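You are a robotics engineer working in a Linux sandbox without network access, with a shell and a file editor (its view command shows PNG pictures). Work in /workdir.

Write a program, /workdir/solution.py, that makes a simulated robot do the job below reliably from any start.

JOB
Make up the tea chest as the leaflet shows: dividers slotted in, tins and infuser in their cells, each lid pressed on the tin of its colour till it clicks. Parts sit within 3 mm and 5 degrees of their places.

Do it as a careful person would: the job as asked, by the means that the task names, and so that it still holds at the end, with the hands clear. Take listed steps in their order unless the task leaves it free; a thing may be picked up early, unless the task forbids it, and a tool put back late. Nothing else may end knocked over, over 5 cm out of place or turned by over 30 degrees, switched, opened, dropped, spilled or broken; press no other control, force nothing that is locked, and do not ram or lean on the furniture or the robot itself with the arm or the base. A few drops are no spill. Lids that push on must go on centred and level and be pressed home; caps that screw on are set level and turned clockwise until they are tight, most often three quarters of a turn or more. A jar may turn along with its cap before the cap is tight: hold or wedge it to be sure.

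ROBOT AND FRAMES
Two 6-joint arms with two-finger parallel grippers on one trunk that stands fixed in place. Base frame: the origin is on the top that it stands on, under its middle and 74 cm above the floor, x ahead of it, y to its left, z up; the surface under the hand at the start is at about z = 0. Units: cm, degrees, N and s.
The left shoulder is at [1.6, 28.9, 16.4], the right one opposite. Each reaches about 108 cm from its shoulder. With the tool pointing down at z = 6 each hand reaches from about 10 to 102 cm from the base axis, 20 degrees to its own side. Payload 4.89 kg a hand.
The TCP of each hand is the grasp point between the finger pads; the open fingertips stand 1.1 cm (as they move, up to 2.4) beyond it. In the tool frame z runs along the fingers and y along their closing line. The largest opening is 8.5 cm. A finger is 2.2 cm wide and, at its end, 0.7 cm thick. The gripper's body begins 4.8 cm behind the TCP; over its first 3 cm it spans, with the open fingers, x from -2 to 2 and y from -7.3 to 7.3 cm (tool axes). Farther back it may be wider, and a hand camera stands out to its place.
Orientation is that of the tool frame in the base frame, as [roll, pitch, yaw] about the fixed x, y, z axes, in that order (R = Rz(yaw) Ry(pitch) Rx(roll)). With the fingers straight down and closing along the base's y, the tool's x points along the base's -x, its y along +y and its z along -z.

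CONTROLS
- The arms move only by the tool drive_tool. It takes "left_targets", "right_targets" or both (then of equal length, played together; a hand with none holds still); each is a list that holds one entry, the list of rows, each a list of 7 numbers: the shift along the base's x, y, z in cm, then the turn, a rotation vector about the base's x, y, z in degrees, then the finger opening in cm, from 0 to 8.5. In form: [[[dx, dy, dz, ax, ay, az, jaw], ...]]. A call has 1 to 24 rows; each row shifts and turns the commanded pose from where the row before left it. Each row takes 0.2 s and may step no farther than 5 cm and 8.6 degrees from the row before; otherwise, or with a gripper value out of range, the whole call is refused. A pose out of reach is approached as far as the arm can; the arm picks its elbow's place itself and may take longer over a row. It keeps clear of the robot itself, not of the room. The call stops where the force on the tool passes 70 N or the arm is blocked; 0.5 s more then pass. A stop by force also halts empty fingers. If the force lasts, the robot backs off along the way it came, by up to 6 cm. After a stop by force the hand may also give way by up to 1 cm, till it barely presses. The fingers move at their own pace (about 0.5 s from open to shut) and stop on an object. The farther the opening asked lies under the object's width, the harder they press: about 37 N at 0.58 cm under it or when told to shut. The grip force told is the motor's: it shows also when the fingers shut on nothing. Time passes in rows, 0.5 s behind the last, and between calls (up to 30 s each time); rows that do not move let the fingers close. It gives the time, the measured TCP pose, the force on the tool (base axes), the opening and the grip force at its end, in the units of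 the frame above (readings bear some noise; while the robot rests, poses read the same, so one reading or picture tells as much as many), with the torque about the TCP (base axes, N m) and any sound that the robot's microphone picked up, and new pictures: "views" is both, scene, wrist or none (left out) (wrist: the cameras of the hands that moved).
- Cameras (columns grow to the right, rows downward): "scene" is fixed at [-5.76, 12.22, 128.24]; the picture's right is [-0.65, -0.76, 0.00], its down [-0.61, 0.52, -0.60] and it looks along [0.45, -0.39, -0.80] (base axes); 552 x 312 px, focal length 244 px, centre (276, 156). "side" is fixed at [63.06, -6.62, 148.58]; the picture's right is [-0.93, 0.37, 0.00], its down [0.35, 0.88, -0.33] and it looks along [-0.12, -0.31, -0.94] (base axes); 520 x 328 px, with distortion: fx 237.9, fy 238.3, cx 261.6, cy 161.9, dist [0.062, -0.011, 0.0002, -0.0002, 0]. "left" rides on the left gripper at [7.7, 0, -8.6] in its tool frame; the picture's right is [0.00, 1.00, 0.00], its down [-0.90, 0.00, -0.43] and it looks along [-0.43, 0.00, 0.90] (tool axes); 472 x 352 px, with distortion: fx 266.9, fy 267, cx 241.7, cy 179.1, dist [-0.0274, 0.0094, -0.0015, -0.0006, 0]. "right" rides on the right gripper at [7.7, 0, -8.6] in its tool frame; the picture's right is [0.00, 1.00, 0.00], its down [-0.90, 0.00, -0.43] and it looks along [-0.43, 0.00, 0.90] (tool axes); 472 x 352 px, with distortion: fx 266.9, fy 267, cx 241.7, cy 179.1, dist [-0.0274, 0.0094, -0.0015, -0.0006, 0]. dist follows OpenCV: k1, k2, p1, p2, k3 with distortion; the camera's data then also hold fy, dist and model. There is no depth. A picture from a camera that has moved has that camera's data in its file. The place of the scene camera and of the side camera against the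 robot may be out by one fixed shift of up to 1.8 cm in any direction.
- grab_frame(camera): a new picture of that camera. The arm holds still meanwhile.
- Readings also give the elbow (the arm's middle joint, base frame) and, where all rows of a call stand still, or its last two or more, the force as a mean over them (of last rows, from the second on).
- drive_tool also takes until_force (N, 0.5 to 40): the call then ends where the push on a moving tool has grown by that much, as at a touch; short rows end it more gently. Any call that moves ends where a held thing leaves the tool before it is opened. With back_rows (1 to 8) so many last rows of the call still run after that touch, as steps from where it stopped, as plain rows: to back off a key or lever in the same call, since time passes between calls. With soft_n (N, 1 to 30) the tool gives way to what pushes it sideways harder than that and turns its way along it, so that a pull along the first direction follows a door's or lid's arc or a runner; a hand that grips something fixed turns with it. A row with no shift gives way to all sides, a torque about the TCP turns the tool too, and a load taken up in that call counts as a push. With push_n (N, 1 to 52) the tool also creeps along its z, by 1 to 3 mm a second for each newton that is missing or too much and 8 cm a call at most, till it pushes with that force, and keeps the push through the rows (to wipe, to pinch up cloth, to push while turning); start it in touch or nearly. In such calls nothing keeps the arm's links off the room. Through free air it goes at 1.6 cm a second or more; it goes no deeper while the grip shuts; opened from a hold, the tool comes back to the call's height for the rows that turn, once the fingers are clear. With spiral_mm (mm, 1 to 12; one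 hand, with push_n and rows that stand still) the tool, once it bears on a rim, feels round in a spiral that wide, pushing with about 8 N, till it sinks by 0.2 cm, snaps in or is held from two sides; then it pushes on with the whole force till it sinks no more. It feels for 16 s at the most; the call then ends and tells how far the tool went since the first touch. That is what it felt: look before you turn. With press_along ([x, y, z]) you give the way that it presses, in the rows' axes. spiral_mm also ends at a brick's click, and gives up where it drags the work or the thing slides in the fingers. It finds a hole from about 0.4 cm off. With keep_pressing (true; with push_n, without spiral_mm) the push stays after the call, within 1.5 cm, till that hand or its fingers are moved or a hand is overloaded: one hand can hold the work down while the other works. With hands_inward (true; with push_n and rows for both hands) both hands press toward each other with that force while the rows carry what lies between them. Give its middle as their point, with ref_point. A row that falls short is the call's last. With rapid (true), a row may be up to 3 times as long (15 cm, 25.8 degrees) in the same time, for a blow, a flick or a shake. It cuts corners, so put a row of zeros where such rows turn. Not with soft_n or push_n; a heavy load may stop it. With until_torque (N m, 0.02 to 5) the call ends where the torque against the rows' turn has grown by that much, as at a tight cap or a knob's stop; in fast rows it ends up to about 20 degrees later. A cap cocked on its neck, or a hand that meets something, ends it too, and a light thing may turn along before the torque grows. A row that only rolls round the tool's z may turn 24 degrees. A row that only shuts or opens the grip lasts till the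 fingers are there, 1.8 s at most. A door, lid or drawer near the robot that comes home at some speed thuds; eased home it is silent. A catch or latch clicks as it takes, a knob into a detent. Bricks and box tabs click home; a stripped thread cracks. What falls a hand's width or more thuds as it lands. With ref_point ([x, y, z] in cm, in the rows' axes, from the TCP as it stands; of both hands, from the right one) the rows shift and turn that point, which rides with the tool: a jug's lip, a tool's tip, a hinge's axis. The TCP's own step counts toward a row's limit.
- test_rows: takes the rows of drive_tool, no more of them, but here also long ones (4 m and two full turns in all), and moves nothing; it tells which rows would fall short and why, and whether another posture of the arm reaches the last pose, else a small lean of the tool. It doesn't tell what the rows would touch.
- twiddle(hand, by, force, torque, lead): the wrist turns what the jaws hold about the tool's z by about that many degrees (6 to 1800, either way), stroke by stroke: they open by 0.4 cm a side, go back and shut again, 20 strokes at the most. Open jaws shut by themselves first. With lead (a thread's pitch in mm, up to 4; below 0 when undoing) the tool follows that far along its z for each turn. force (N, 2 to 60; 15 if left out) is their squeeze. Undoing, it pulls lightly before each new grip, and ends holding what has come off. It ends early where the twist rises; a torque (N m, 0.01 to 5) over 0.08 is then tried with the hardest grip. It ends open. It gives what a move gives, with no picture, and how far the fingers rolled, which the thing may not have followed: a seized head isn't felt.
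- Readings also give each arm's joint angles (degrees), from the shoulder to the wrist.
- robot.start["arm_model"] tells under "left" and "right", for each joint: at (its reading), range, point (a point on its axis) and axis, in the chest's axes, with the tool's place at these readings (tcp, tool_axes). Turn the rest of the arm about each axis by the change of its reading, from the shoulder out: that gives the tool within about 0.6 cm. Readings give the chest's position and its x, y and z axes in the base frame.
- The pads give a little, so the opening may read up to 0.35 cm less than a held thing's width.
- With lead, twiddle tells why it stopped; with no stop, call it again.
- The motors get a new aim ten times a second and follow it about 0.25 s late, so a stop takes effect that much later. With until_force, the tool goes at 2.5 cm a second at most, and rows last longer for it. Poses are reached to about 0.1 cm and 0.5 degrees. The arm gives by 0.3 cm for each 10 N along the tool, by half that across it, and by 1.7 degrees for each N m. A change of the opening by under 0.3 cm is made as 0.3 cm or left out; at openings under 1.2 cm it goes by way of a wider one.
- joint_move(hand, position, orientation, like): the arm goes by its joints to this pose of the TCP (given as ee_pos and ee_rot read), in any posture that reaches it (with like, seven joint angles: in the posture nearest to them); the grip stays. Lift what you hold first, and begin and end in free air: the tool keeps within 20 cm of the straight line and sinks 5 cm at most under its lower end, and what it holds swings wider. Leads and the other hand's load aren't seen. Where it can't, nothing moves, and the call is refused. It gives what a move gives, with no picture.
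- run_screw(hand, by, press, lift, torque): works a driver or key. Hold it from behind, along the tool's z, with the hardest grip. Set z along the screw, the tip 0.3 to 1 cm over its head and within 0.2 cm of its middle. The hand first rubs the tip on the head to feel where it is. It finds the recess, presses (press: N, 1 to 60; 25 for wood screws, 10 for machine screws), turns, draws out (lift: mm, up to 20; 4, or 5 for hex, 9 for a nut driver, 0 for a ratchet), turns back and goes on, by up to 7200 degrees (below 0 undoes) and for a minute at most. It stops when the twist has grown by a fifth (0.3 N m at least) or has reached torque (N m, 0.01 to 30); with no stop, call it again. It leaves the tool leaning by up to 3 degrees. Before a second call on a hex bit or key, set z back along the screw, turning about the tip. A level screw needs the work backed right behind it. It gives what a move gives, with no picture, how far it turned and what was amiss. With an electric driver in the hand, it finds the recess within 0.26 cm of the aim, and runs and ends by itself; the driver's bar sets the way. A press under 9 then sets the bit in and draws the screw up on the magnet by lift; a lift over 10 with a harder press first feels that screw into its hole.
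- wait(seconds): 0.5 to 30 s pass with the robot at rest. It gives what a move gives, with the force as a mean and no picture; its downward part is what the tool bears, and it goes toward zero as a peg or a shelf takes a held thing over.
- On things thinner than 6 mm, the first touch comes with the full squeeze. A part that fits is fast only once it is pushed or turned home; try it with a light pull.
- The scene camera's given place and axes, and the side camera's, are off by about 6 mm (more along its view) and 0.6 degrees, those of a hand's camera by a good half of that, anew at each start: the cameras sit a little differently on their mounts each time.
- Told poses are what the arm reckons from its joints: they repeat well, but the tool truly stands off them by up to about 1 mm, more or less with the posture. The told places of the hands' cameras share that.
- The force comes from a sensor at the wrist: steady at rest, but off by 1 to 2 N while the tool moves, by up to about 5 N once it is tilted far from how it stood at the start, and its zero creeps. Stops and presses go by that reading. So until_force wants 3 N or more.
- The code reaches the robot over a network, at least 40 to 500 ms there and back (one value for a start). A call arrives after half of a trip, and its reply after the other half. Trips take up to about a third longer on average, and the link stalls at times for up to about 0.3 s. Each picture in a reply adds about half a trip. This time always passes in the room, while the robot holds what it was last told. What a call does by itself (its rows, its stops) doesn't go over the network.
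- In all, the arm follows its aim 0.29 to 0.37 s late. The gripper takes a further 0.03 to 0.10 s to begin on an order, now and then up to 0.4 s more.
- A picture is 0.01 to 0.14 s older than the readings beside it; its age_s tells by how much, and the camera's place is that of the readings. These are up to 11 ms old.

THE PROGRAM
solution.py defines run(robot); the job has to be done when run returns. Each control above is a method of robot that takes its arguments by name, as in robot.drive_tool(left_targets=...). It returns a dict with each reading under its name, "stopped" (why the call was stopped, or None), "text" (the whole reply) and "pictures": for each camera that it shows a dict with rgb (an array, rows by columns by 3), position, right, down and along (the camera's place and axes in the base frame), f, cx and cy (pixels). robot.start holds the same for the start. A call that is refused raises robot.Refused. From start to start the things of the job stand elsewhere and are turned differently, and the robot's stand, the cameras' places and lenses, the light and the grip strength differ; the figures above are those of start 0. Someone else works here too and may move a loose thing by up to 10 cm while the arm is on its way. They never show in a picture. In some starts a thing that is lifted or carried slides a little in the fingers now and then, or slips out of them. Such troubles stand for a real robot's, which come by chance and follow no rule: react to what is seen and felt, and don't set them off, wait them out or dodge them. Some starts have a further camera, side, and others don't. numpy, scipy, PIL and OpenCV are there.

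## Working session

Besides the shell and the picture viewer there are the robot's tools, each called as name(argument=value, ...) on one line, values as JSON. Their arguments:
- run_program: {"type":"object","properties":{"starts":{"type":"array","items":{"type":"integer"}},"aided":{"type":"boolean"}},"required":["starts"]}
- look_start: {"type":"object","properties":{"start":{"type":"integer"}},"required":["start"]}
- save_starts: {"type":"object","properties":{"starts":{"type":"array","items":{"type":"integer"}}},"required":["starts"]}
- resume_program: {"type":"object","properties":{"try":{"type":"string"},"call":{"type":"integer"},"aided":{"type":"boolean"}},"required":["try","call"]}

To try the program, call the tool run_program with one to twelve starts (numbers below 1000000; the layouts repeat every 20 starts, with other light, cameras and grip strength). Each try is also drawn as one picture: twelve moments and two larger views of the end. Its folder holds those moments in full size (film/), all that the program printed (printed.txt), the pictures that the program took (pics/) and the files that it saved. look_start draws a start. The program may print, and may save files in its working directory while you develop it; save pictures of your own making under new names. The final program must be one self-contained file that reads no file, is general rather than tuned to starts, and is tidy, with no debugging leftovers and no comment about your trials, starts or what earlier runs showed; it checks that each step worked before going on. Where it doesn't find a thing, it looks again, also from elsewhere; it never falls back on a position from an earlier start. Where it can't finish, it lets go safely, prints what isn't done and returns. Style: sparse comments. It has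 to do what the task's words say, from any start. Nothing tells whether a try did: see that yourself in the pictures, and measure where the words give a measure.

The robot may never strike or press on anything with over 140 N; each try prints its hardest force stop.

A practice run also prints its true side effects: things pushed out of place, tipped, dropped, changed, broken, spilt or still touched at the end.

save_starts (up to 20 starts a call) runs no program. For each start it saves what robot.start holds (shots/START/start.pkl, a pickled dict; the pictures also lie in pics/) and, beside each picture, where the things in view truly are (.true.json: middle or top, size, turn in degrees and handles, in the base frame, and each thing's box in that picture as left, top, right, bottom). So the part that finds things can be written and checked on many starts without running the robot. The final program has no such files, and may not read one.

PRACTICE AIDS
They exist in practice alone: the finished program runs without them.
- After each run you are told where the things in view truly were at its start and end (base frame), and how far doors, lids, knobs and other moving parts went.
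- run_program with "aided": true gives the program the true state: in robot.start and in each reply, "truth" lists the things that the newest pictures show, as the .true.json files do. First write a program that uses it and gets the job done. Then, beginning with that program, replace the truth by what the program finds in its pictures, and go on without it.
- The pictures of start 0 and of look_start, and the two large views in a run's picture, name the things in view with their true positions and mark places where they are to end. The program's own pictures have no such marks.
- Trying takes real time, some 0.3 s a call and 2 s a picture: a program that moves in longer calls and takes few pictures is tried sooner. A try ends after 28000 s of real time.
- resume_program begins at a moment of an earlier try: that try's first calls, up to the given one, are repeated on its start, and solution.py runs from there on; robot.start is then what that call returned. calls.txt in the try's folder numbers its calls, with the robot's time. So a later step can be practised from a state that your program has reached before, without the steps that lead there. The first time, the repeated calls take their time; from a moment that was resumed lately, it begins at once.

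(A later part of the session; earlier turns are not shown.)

View /workdir/v/all_left.png

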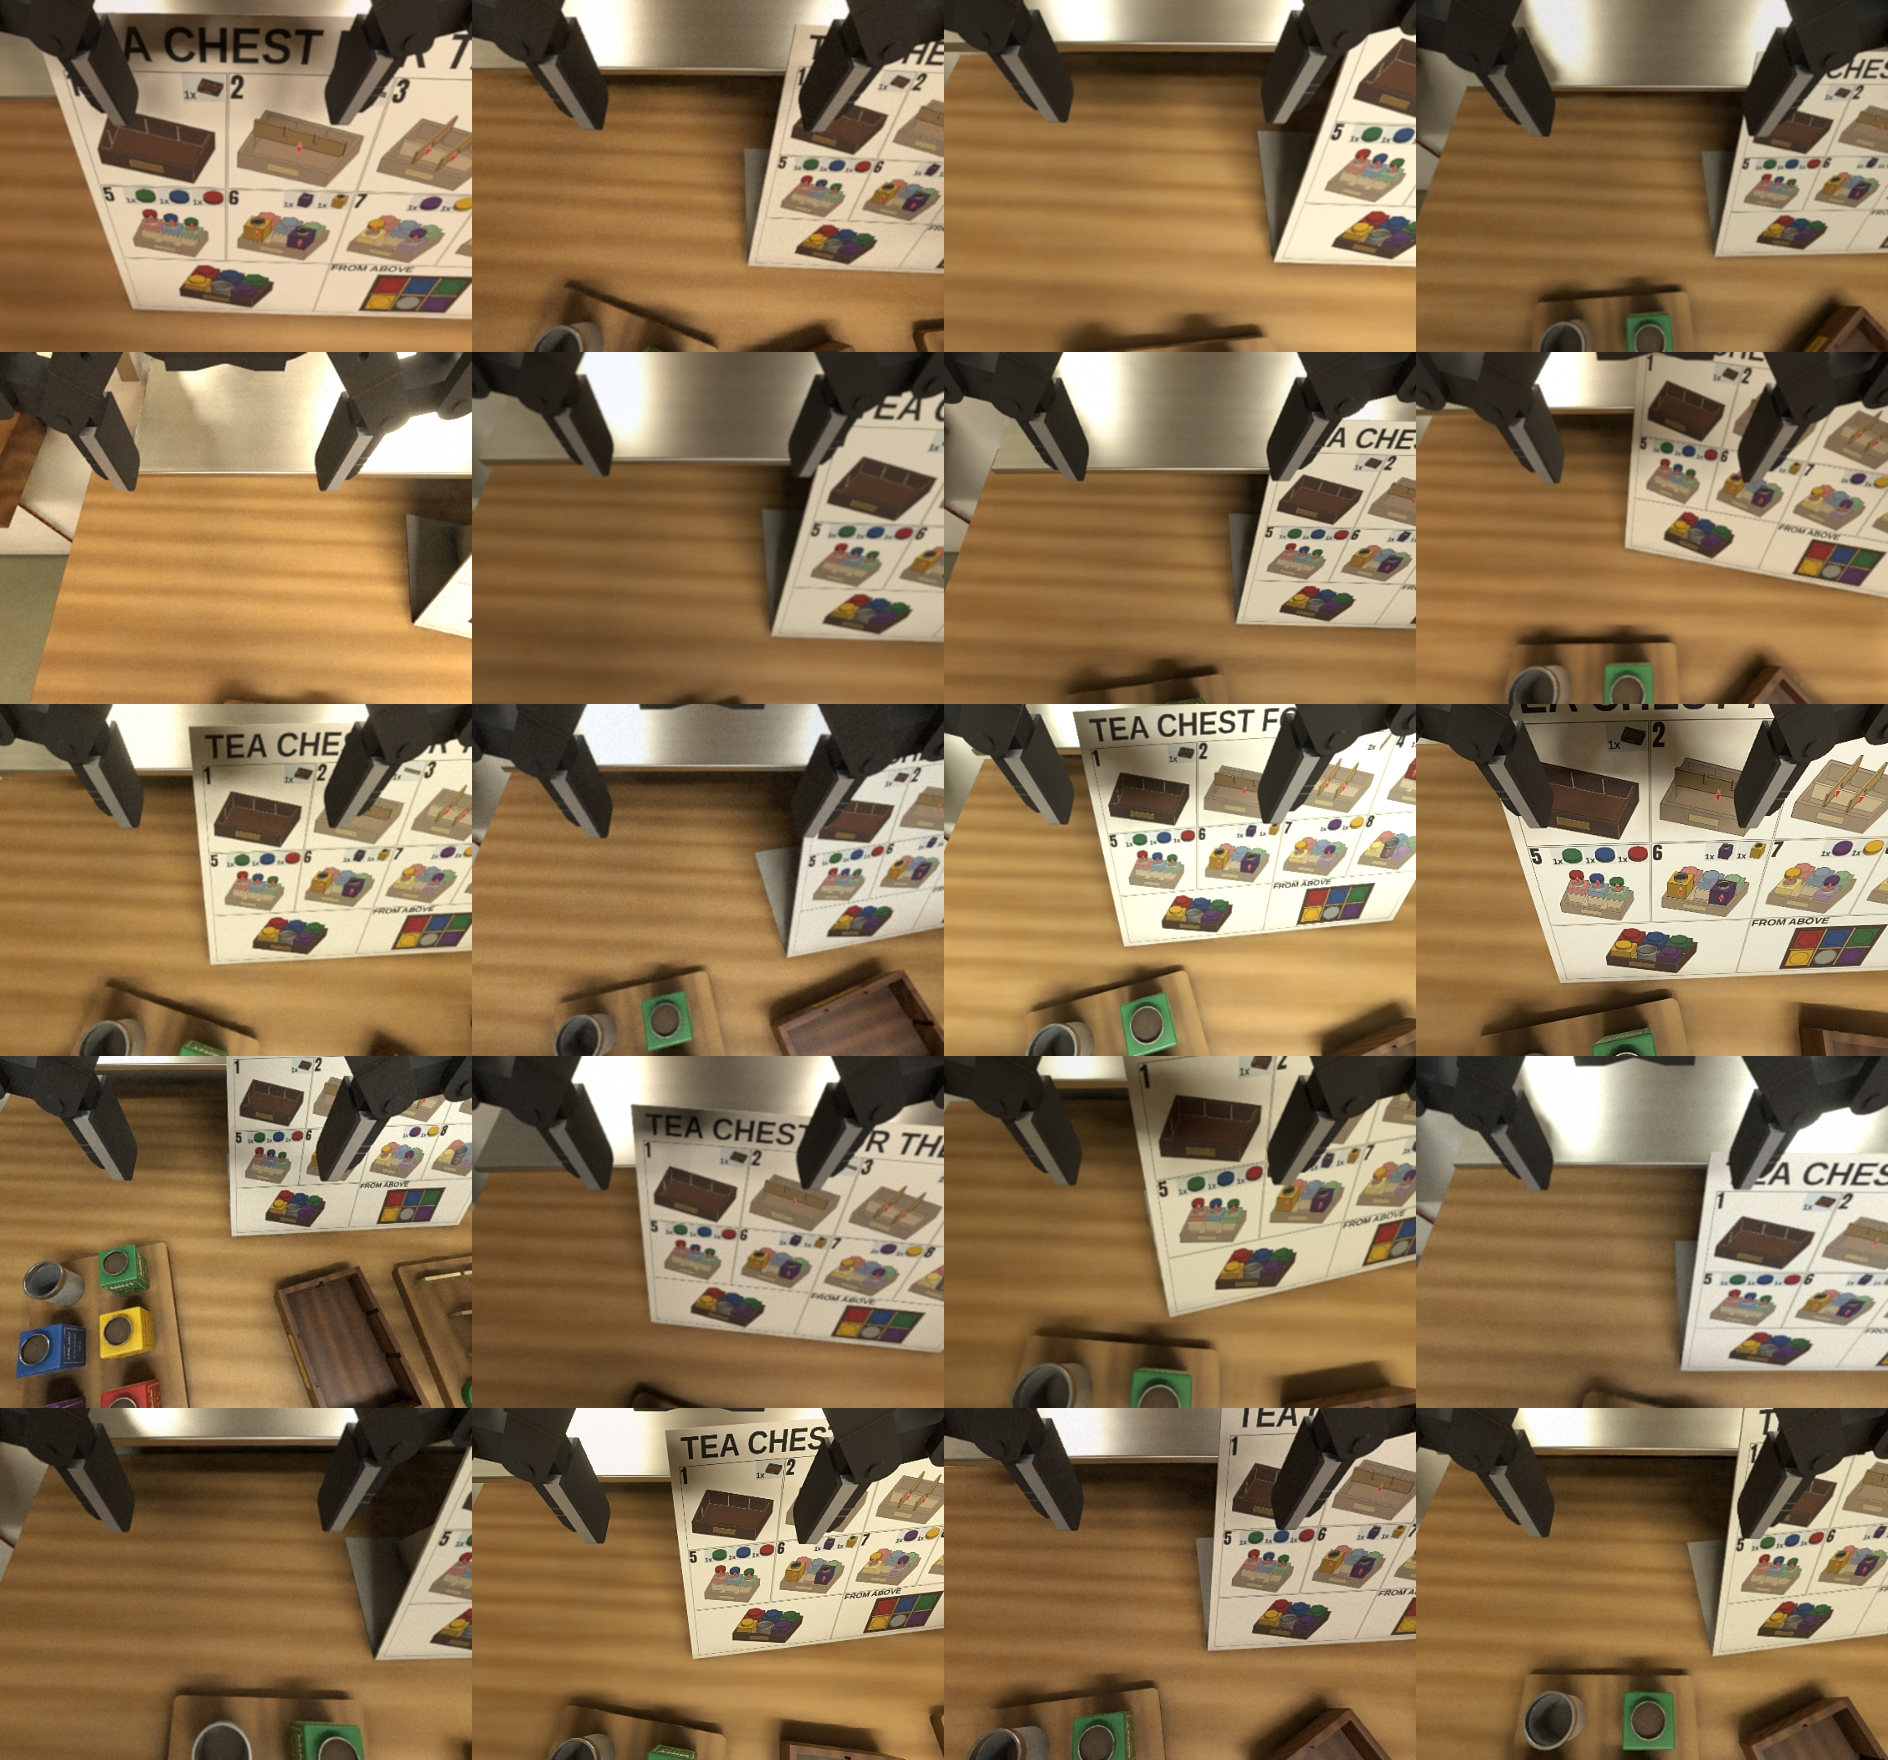

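View /workdir/v/all_scene.png

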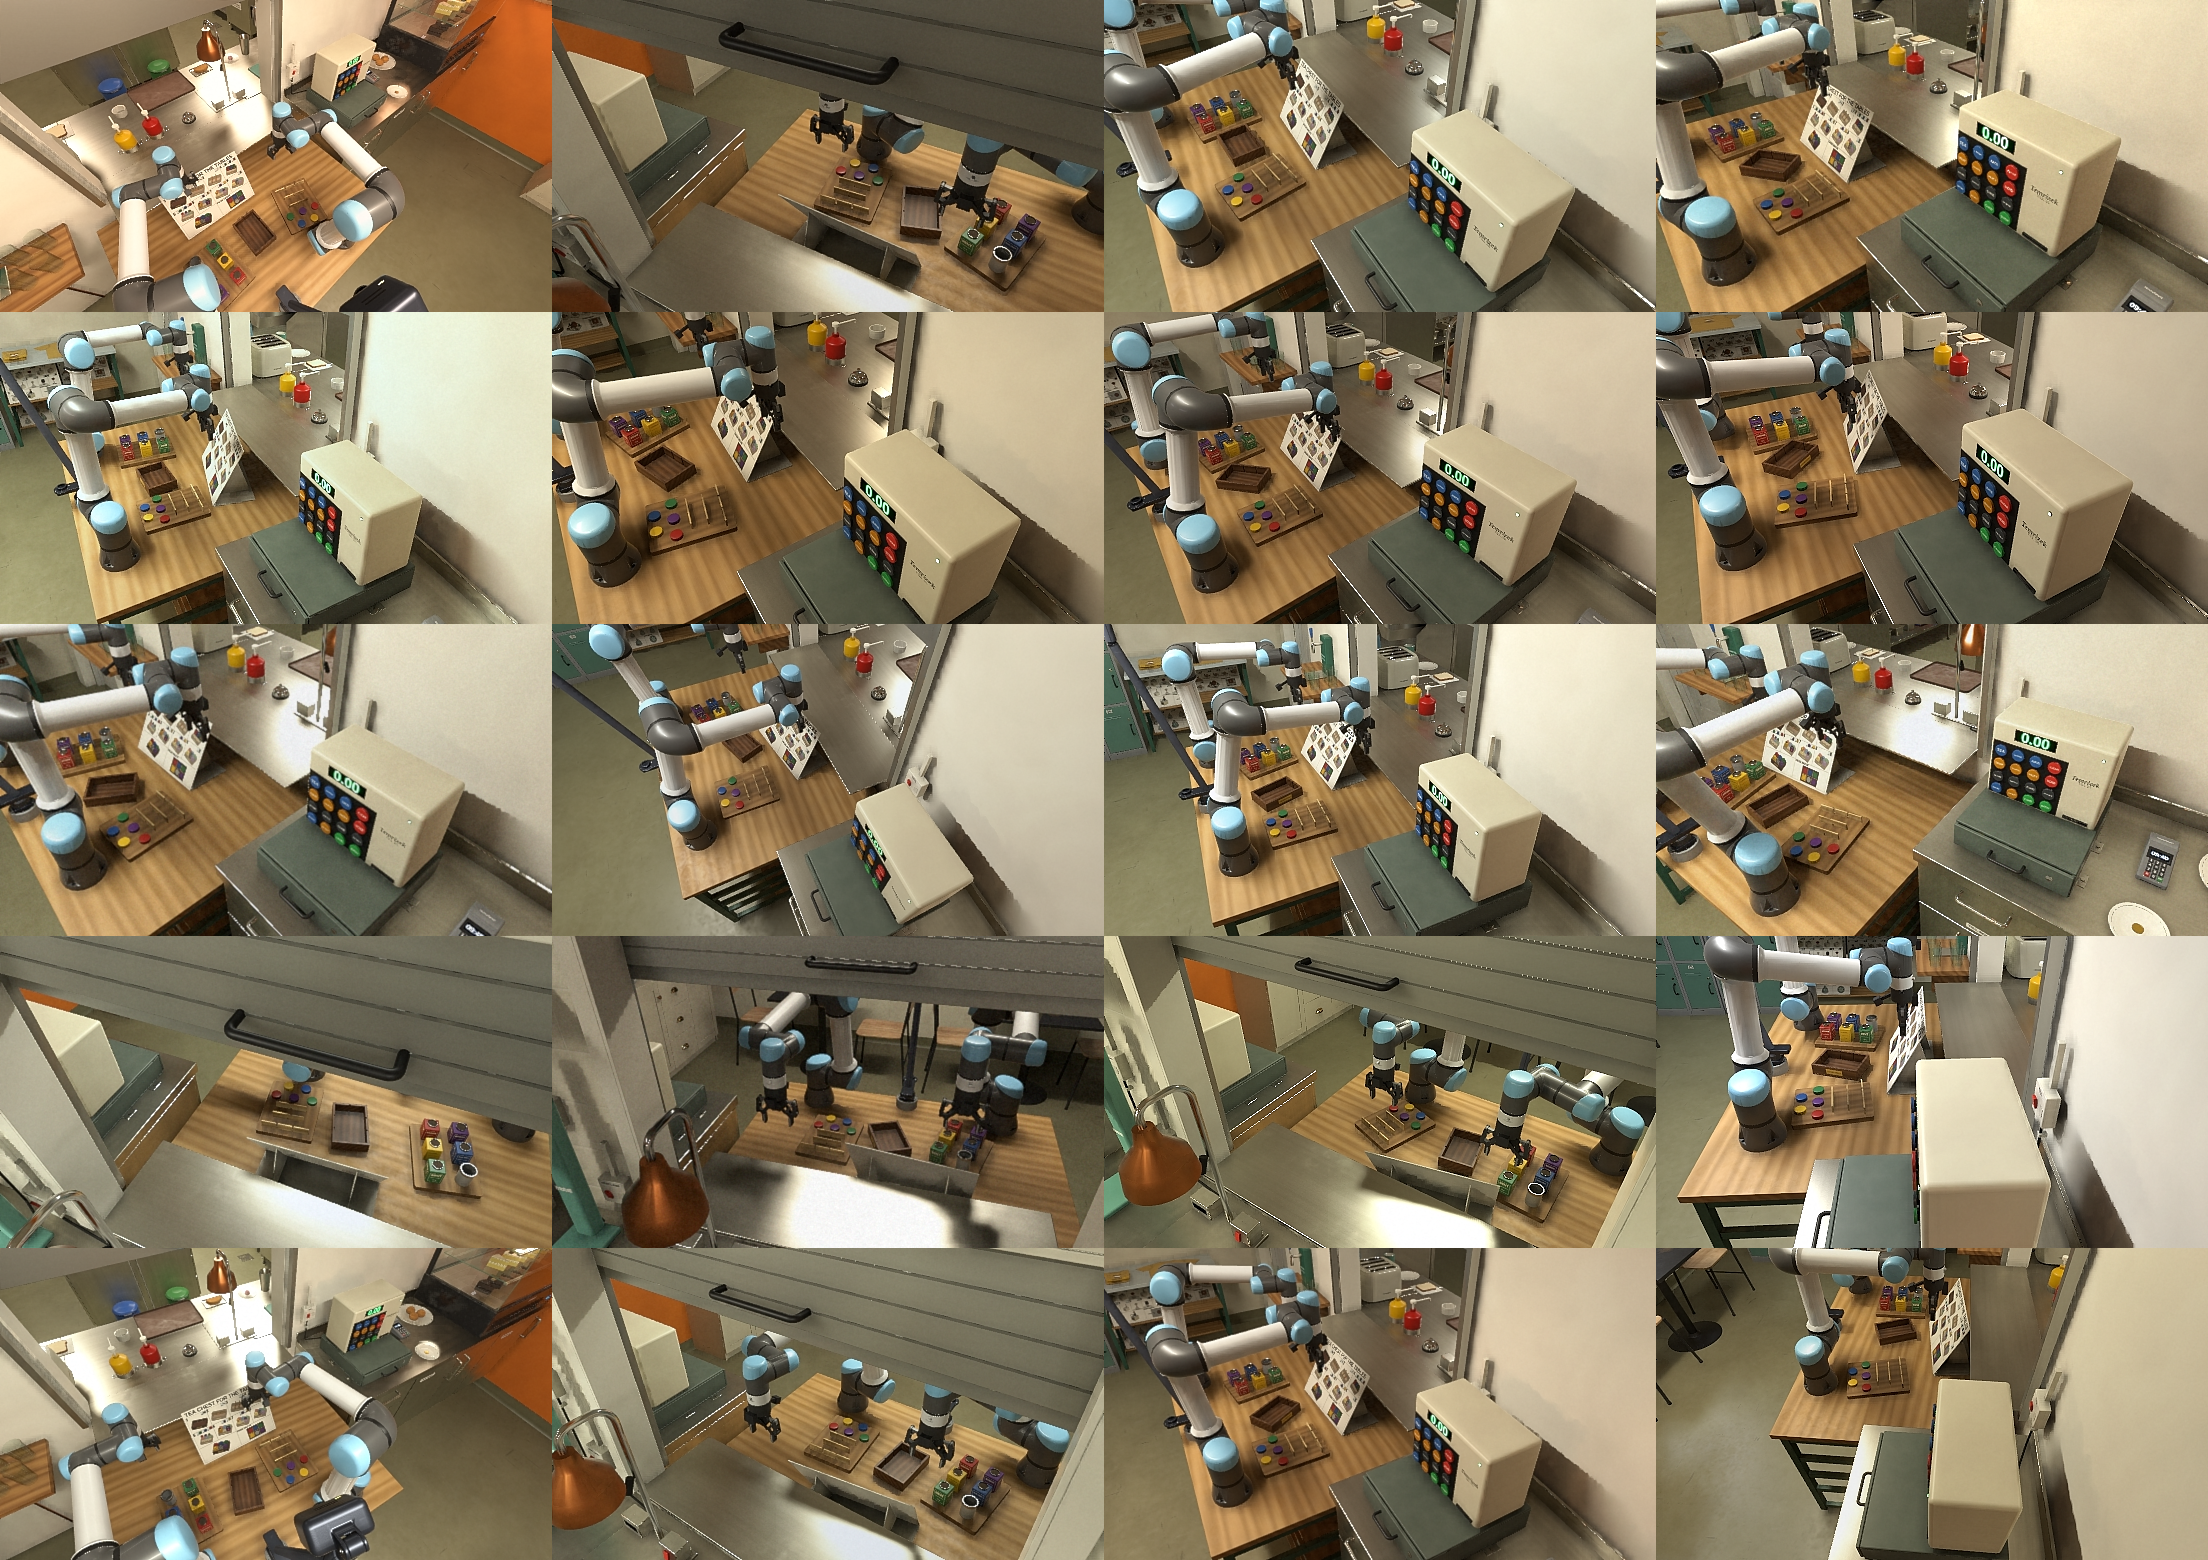

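```bash
cd /workdir; cat > solution.py <<'E'
import numpy as np, pickle, math
from scipy.spatial.transform import Rotation as Rot

DOWN = Rot.from_euler('xyz', [180, 0, 180], degrees=True)
def ori(yaw=0, tilt=0):
    return Rot.from_euler('z', yaw, degrees=True) * Rot.from_euler('y', tilt, degrees=True) * DOWN

class Arm:
    def __init__(s, robot, name):
        s.r, s.n = robot, name
        s.read(robot.start); s.jaw = 8.5
    def read(s, d):
        s.p = np.array(d[s.n + '_ee_pos']); s.R = Rot.from_euler('xyz', d[s.n + '_ee_rot'], degrees=True)
    def go(s, p, R=None, jaw=None, **k):
        R = s.R if R is None else R
        s.jaw = s.jaw if jaw is None else jaw
        dp = np.array(p, float) - s.p; dr = (R * s.R.inv()).as_rotvec(degrees=True)
        n = max(1, math.ceil(np.linalg.norm(dp) / 4), math.ceil(np.linalg.norm(dr) / 8))
        rows = [[*(dp / n), *(dr / n), s.jaw]] * n
        rows = [[float(x) for x in r] for r in rows]
        for i in range(0, n, 24):
            d = s.r.drive_tool(**{s.n + '_targets': [rows[i:i + 24]]}, **k)
        s.read(d)
        print(s.n, 'to', np.round(p, 2), 'got', s.p, d[s.n + '_ee_rot'], d['stopped'], d['clock'], d[s.n+'_joint angles'])
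        return d
    def look(s, target, dist, yaw=0, elev=90):
        R = ori(yaw, 25.5 - (90 - elev))
        along = R.apply([-0.43, 0, 0.903])
        cam = np.array(target) - dist * along
        s.go(cam - R.apply([7.7, 0, -8.6]), R)
        d = s.r.grab_frame(camera=s.n)
        return d

def run(robot):
    T = {t['name']: t for t in robot.start['truth']} if isinstance(robot.start['truth'], list) else robot.start['truth']
    print(robot.start['truth'])
    L, Rr = Arm(robot, 'left'), Arm(robot, 'right')
    out = []
    L.go([L.p[0]-3, L.p[1], 36]); Rr.go([Rr.p[0]-3, Rr.p[1], 36])
    L.go([35, 25, 34]); Rr.go([35, -35, 34])
    d = L.look([61, -1.5, 12], 36, 0, 45); out.append(d); print(d['text']); print(d.keys())
    out.append(L.look([62, 8, 16], 24, 0, 45))
    out.append(L.look([62, -11, 16], 24, 0, 45))
    out.append(L.look([58, -10, 6], 22, 0, 45))
    out.append(L.look([36.3, -8.1, 2], 36, 0, 90))
    out.append(L.look([36.3, -8.1, 2], 22, -90, 90))
    out.append(L.look([36.3, -8.1, 2], 24, -90, 55))
    out.append(L.look([36.3, -8.1, 2], 24, 0, 55))
    out.append(L.look([32, 16, 6], 34, 0, 90))
    out.append(L.look([32, 16, 6], 26, 0, 55))
    out.append(L.look([32, 16, 6], 26, -90, 55))
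    out.append(L.look([32, 16, 6], 26, 90, 55))
    out.append(L.look([41, 17, 6], 20, 0, 70))
    L.go([35, 25, 34], ori())
    out.append(Rr.look([33, -36, 3], 36, 0, 90))
    out.append(Rr.look([38, -38, 3], 20, -16, 60))
    out.append(Rr.look([26, -35, 3], 18, -16, 70))
    out.append(Rr.look([38, -38, 3], 20, 74, 60))
    out.append(Rr.look([36.3, -8.1, 2], 24, 90, 55))
    pickle.dump(out, open('explore.pkl', 'wb'))
E
```

```text
(no output)
```

run_program(starts=[0], aided=true)

```text
start 0: the program ran to its end; ended at 53 s after 41 calls; force stops 0; side effects: none; picture: runs/002_start0/film.png
truly, at the start (base frame, cm): wooden tea chest middle [36.3, -8.1, 2.4], turned 0.0 degrees; long divider middle [43.6, -39.7, 2.8], turned -106.0 degrees; short divider middle [33.1, -36.6, 2.8], turned -106.0 degrees; short divider middle [38.3, -38.1, 2.8], turned -106.0 degrees; red tea tin middle [23.9, 10.6, 5.8], turned -85.0 degrees; blue tea tin middle [32.0, 21.3, 5.8], turned -85.0 degrees; green tea tin middle [41.8, 12.1, 5.8], turned -85.0 degrees; yellow tea tin middle [32.8, 11.3, 5.8], turned -85.0 degrees; purple tea tin middle [23.0, 20.6, 5.8], turned -85.0 degrees; tea infuser middle [41.0, 22.1, 5.5], turned -85.0 degrees; red tin lid middle [26.0, -42.3, 2.8], turned -106.0 degrees; blue tin lid middle [23.4, -29.7, 2.8], turned -106.0 degrees; green tin lid middle [30.2, -27.9, 2.8], turned -106.0 degrees; yellow tin lid middle [21.3, -37.0, 2.8], turned -106.0 degrees; purple tin lid middle [28.1, -35.1, 2.8], turned -106.0 degrees; tea chest leaflet middle [64.6, -1.5, 13.3], turned -92.0 degrees
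truly, at the end (base frame, cm): wooden tea chest middle [36.3, -8.1, 2.4], turned 0.0 degrees; short divider middle [33.1, -36.6, 2.8], turned -106.0 degrees; short divider middle [38.3, -38.1, 2.8], turned -106.0 degrees; red tea tin middle [23.9, 10.6, 5.8], turned -85.0 degrees; blue tea tin middle [32.0, 21.3, 5.8], turned -85.0 degrees; green tea tin middle [41.8, 12.1, 5.8], turned -85.0 degrees; yellow tea tin middle [32.8, 11.3, 5.8], turned -85.0 degrees; purple tea tin middle [23.0, 20.6, 5.8], turned -85.0 degrees; tea infuser middle [41.0, 22.1, 5.5], turned -85.0 degrees; red tin lid middle [26.0, -42.3, 2.8], turned -106.0 degrees; blue tin lid middle [23.4, -29.7, 2.8], turned -106.0 degrees; green tin lid middle [30.2, -27.9, 2.8], turned -106.0 degrees; yellow tin lid middle [21.3, -37.0, 2.8], turned -106.0 degrees; purple tin lid middle [28.1, -35.1, 2.8], turned -106.0 degrees; tea tin board middle [32.4, 16.3, 1.0], turned -85.0 degrees; divider board middle [33.1, -36.6, 1.0], turned -106.0 degrees
 -1.53 31.92] [179.6, 19.2, 179.9] None 9.0 [39.6, 5.3, 0.0, 94.2, 114.4, 102.4, 37.9]
taken
dict_keys(['stopped', 'text', 'taken', 'truth', 'pictures'])
left to [55.17  8.   27.45] got [55.2   8.08 27.51] [-179.7, 19.6, -179.9] None 10.9 [24.9, 6.1, 0.0, 100.9, 125.0, 97.9, 23.7]
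left to [ 55.17 -11.    27.45] got [ 55.08 -11.07  27.45] [179.8, 19.5, -179.9] None 13.0 [40.8, 24.5, 0.0, 76.4, 115.7, 102.8, 39.3]
left to [ 52.58 -10.    16.03] got [52.65 -9.97 15.98] [179.9, 19.6, -179.9] None 14.7 [41.5, 26.5, 0.0, 91.2, 132.5, 102.9, 40.0]
left to [39.57 -8.1  26.93] got [39.62 -8.06 26.91] [-179.5, -25.4, 179.6] None 17.0 [37.0, 23.2, 0.0, 71.5, 74.1, 74.7, 33.9]
left to [ 36.3  -11.36  12.93] got [ 36.22 -11.48  12.89] [-180.0, -25.6, 90.3] None 20.5 [53.7, 33.3, 0.0, 77.0, 89.1, 104.7, -33.2]
left to [36.3  -3.36 14.46] got [36.26 -3.41 14.45] [179.6, 9.4, 90.0] None 22.6 [38.9, 8.8, 0.0, 113.8, 128.8, 83.0, -50.7]
left to [31.56 -8.1  14.46] got [31.62 -8.09 14.4 ] [180.0, 9.4, 179.7] None 26.1 [52.4, 13.0, 0.0, 108.6, 127.4, 97.5, 51.8]
left to [35.27 16.   28.93] got [35.26 16.   28.94] [-179.8, -25.3, -179.5] None 28.8 [16.7, -3.7, 0.0, 99.4, 71.4, 82.6, 15.6]
left to [26.11 16.   20.1 ] got [26.17 16.06 20.12] [179.7, 9.2, -179.9] None 30.9 [32.2, -27.7, 0.0, 134.5, 114.5, 95.2, 31.9]
left to [32.   21.89 20.1 ] got [32.01 21.9  20.08] [179.9, 9.6, 89.6] None 34.4 [5.7, -28.8, 0.0, 133.4, 105.6, 80.4, -84.6]
left to [32.   10.11 20.1 ] got [31.96 14.58 20.1 ] [-179.9, 9.4, -20.6] None 38.5 [25.3, -10.7, 0.0, 119.3, 99.3, 89.4, -175.4]
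left to [41.01 17.   15.5 ] got [31.98 14.44 20.1 ] [-179.4, 9.2, -21.0] None 39.8 [25.9, -10.5, 0.0, 119.2, 99.5, 89.8, -175.2]
left to [35 25 34] got [31.98 14.45 20.1 ] [-179.4, 9.2, -21.0] None 41.1 [25.8, -10.5, 0.0, 119.2, 99.5, 89.8, -175.2]
right to [ 36.27 -36.    27.93] got [ 36.26 -35.96  27.96] [179.7, -25.7, -179.9] None 42.8 [-10.7, -12.4, 0.0, 108.0, 70.3, 94.4, -9.7]
right to [ 36.42 -37.55  12.36] got [ 36.36 -37.55  12.37] [-179.6, 4.1, 164.0] None 44.9 [-17.3, -25.6, 0.0, 144.5, 123.0, 90.3, -1.3]
right to [ 26.67 -35.19  10.62] got [ 26.75 -35.17  10.55] [179.8, -4.9, 164.0] None 46.6 [-19.5, -40.3, 0.0, 150.1, 104.9, 90.1, -3.5]
right to [ 37.55 -39.58  12.36] got [ 37.54 -39.6   12.32] [-180.0, 4.4, -106.1] None 50.1 [-24.4, -22.5, 0.0, 141.6, 118.5, 85.7, -98.3]
right to [ 36.3  -12.84  14.46] got [ 36.24 -12.88  14.55] [179.9, 9.3, -90.0] None 52.6 [19.9, -8.6, 0.0, 130.2, 124.7, 81.2, -69.9]
```

```bash
cd /workdir; ls runs/002_start0 runs/002_start0/pics | head -80; head -c 3500 runs/002_start0/printed.txt; head -20 runs/002_start0/calls.txt; python3 - <<'E'
import cv2, numpy as np, pickle
o=pickle.load(open('runs/002_start0/explore.pkl','rb'))
ims=[cv2.rotate(list(d['pictures'].values())[0]['rgb'][:,:,::-1],cv2.ROTATE_180) for d in o]
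up=lambda i:cv2.resize(i,None,fx=2,fy=2,interpolation=cv2.INTER_CUBIC)
for k in range(0,len(ims),4):
    g=[up(i) for i in ims[k:k+4]]
    while len(g)<4: g.append(g[0]*0)
    cv2.imwrite(f'v/e{k//4}.png',np.vstack([np.hstack(g[:2]),np.hstack(g[2:])]))
E
```

```text
runs/002_start0:
calls.txt
explore.pkl
film
film.png
pics
printed.txt
solution.py

runs/002_start0/pics:
000_left.json
000_left.png
000_right.json
000_right.png
000_scene.json
000_scene.png
000_side.json
000_side.png
007_left.json
007_left.png
010_left.json
010_left.png
012_left.json
012_left.png
014_left.json
014_left.png
017_left.json
017_left.png
019_left.json
019_left.png
022_left.json
022_left.png
024_left.json
024_left.png
027_left.json
027_left.png
029_left.json
029_left.png
032_left.json
032_left.png
034_left.json
034_left.png
037_left.json
037_left.png
040_right.json
040_right.png
043_right.json
043_right.png
045_right.json
045_right.png
048_right.json
048_right.png
050_right.json
050_right.png
[{'name': 'wooden tea chest', 'centre': [36.3, -8.1, 2.4], 'size': [19.6, 13.5, 4.8], 'yaw': 0.0, 'tilt': 0, 'foot_top_z': [0.0, 4.8]}, {'name': 'long divider', 'centre': [43.6, -39.7, 2.8], 'size': [18.4, 0.5, 4.0], 'yaw': -106.0, 'tilt': 0, 'foot_top_z': [0.8, 4.8]}, {'name': 'short divider', 'centre': [33.1, -36.6, 2.8], 'size': [12.4, 0.5, 4.0], 'yaw': -106.0, 'tilt': 0, 'foot_top_z': [0.8, 4.8]}, {'name': 'short divider', 'centre': [38.3, -38.1, 2.8], 'size': [12.4, 0.5, 4.0], 'yaw': -106.0, 'tilt': 0, 'foot_top_z': [0.8, 4.8]}, {'name': 'red tea tin', 'centre': [23.9, 10.6, 5.8], 'size': [5.3, 5.3, 7.5], 'yaw': -85.0, 'tilt': 0, 'foot_top_z': [2.0, 9.5]}, {'name': 'blue tea tin', 'centre': [32.0, 21.3, 5.8], 'size': [5.3, 5.3, 7.5], 'yaw': -85.0, 'tilt': 0, 'foot_top_z': [2.0, 9.5]}, {'name': 'green tea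 tin', 'centre': [41.8, 12.1, 5.8], 'size': [5.3, 5.3, 7.5], 'yaw': -85.0, 'tilt': 0, 'foot_top_z': [2.0, 9.5]}, {'name': 'yellow tea tin', 'centre': [32.8, 11.3, 5.8], 'size': [5.3, 5.3, 7.5], 'yaw': -85.0, 'tilt': 0, 'foot_top_z': [2.0, 9.5]}, {'name': 'purple tea tin', 'centre': [23.0, 20.6, 5.8], 'size': [5.3, 5.3, 7.5], 'yaw': -85.0, 'tilt': 0, 'foot_top_z': [2.0, 9.5]}, {'name': 'tea infuser', 'centre': [41.0, 22.1, 5.5], 'size': [5.3, 5.3, 7.0], 'yaw': -85.0, 'tilt': 0, 'foot_top_z': [2.0, 9.0]}, {'name': 'red tin lid', 'centre': [26.0, -42.3, 2.8], 'size': [4.1, 4.1, 1.5], 'yaw': -106.0, 'tilt': 0, 'foot_top_z': [2.0, 3.5]}, {'name': 'blue tin lid', 'centre': [23.4, -29.7, 2.8], 'size': [4.1, 4.1, 1.5], 'yaw': -106.0, 'tilt': 0, 'foot_top_z': [2.0, 3.5]}, {'name': 'green tin lid', 'centre': [30.2, -27.9, 2.8], 'size': [4.1, 4.1, 1.5], 'yaw': -106.0, 'tilt': 0, 'foot_top_z': [2.0, 3.5]}, {'name': 'yellow tin lid', 'centre': [21.3, -37.0, 2.8], 'size': [4.1, 4.1, 1.5], 'yaw': -106.0, 'tilt': 0, 'foot_top_z': [2.0, 3.5]}, {'name': 'purple tin lid', 'centre': [28.1, -35.1, 2.8], 'size': [4.1, 4.1, 1.5], 'yaw': -106.0, 'tilt': 0, 'foot_top_z': [2.0, 3.5]}, {'name': 'tea chest leaflet', 'centre': [64.6, -1.5, 13.3], 'size': [42.0, 19.3, 26.5], 'yaw': -92.0, 'tilt': 0, 'foot_top_z': [0.0, 26.5]}]
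left to [61.24  8.3  36.  ] got [61.24  8.31 36.  ] [-180.0, 0.1, -180.0] None 1.4 [19.4, 19.5, 0.0, 65.0, 84.6, 90.0, 19.5]
right to [ 46.43 -37.07  36.  ] got [ 46.42 -37.08  36.02] [-180.0, 0.1, -180.0] None 2.6 [-12.3, -14.6, 0.0, 100.6, 86.1, 90.0, -12.3]
left to [35 25 34] got [34.95 24.99 34.02] [-179.8, 0.2, 180.0] None 5.0 [6.8, -25.6, 0.0, 110.6, 85.1, 89.9, 6.8]
right to [ 35 -35  34] got [ 35.   -35.03  34.02] [-180.0, 0.2, -180.0] None 6.5 [-13.2, -31.5, 0.0, 113.4, 82.0, 90.0, -13.2]
left to [45.69 -1.5  31.94] got [45.68 -1.53 31.92] [179.6, 19.2, 179.9] None 9.0 [39.6, 5.3, 0.0, 94.2, 114.4, 102.4, 37.9]
taken
dict_keys(['stopped', 'text', 'taken', 'truth', 'pictures'])
left to [55.17  8.   27.45] got [55.2   8.08 27.51] [-179.7, 19.6, -179.9] None 10.9 [24.9, 6.1, 0.0, 100.9, 125.0, 97.9, 23.7]
left to [ 55.17 -11.    27.45] got [ 55.08 -11.07  27.45] [179.8, 19.5, -179.9] None 13.0 [40.8, 24.5, 0.0, 76.4, 115.7, 102.8, 39.3]
left to [ 52.58 -10.    16.03] got [52.65 -9.97 15.98] [179.9, 19.6, -179.9] None 14.7 [41.5, 26.5, 0.0, 91.2, 132.5, 102.9, 40.0]
left to [39.57 -8.1  26.93] got [39.62 -8.06 26.91] [-179.5, -25.4, 179.6] None 17.0 [37.0, 23.2, 0.0, 71.5, 74.1, 74.7, 33.9]
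left to [ 36.3  -11.36  12.93] got [ 36.22 -11.48  12.89] [-180.0, -25.6, 90.3] None 20.5 [53.7, 33.3, 0.0, 77.0, 89.1, 104.7, -33.2]
left to [36.1 1.4 s drive_tool
2 2.6 s drive_tool
3 5.0 s drive_tool
4 6.5 s drive_tool
5 9.0 s drive_tool
6 9.2 s grab_frame
7 10.9 s drive_tool
8 11.1 s grab_frame
9 13.0 s drive_tool
10 13.2 s grab_frame
11 14.7 s drive_tool
12 14.9 s grab_frame
13 17.0 s drive_tool
14 17.2 s grab_frame
15 20.5 s drive_tool
16 20.7 s grab_frame
17 22.6 s drive_tool
18 22.8 s grab_frame
19 26.1 s drive_tool
20 26.3 s grab_frame
```

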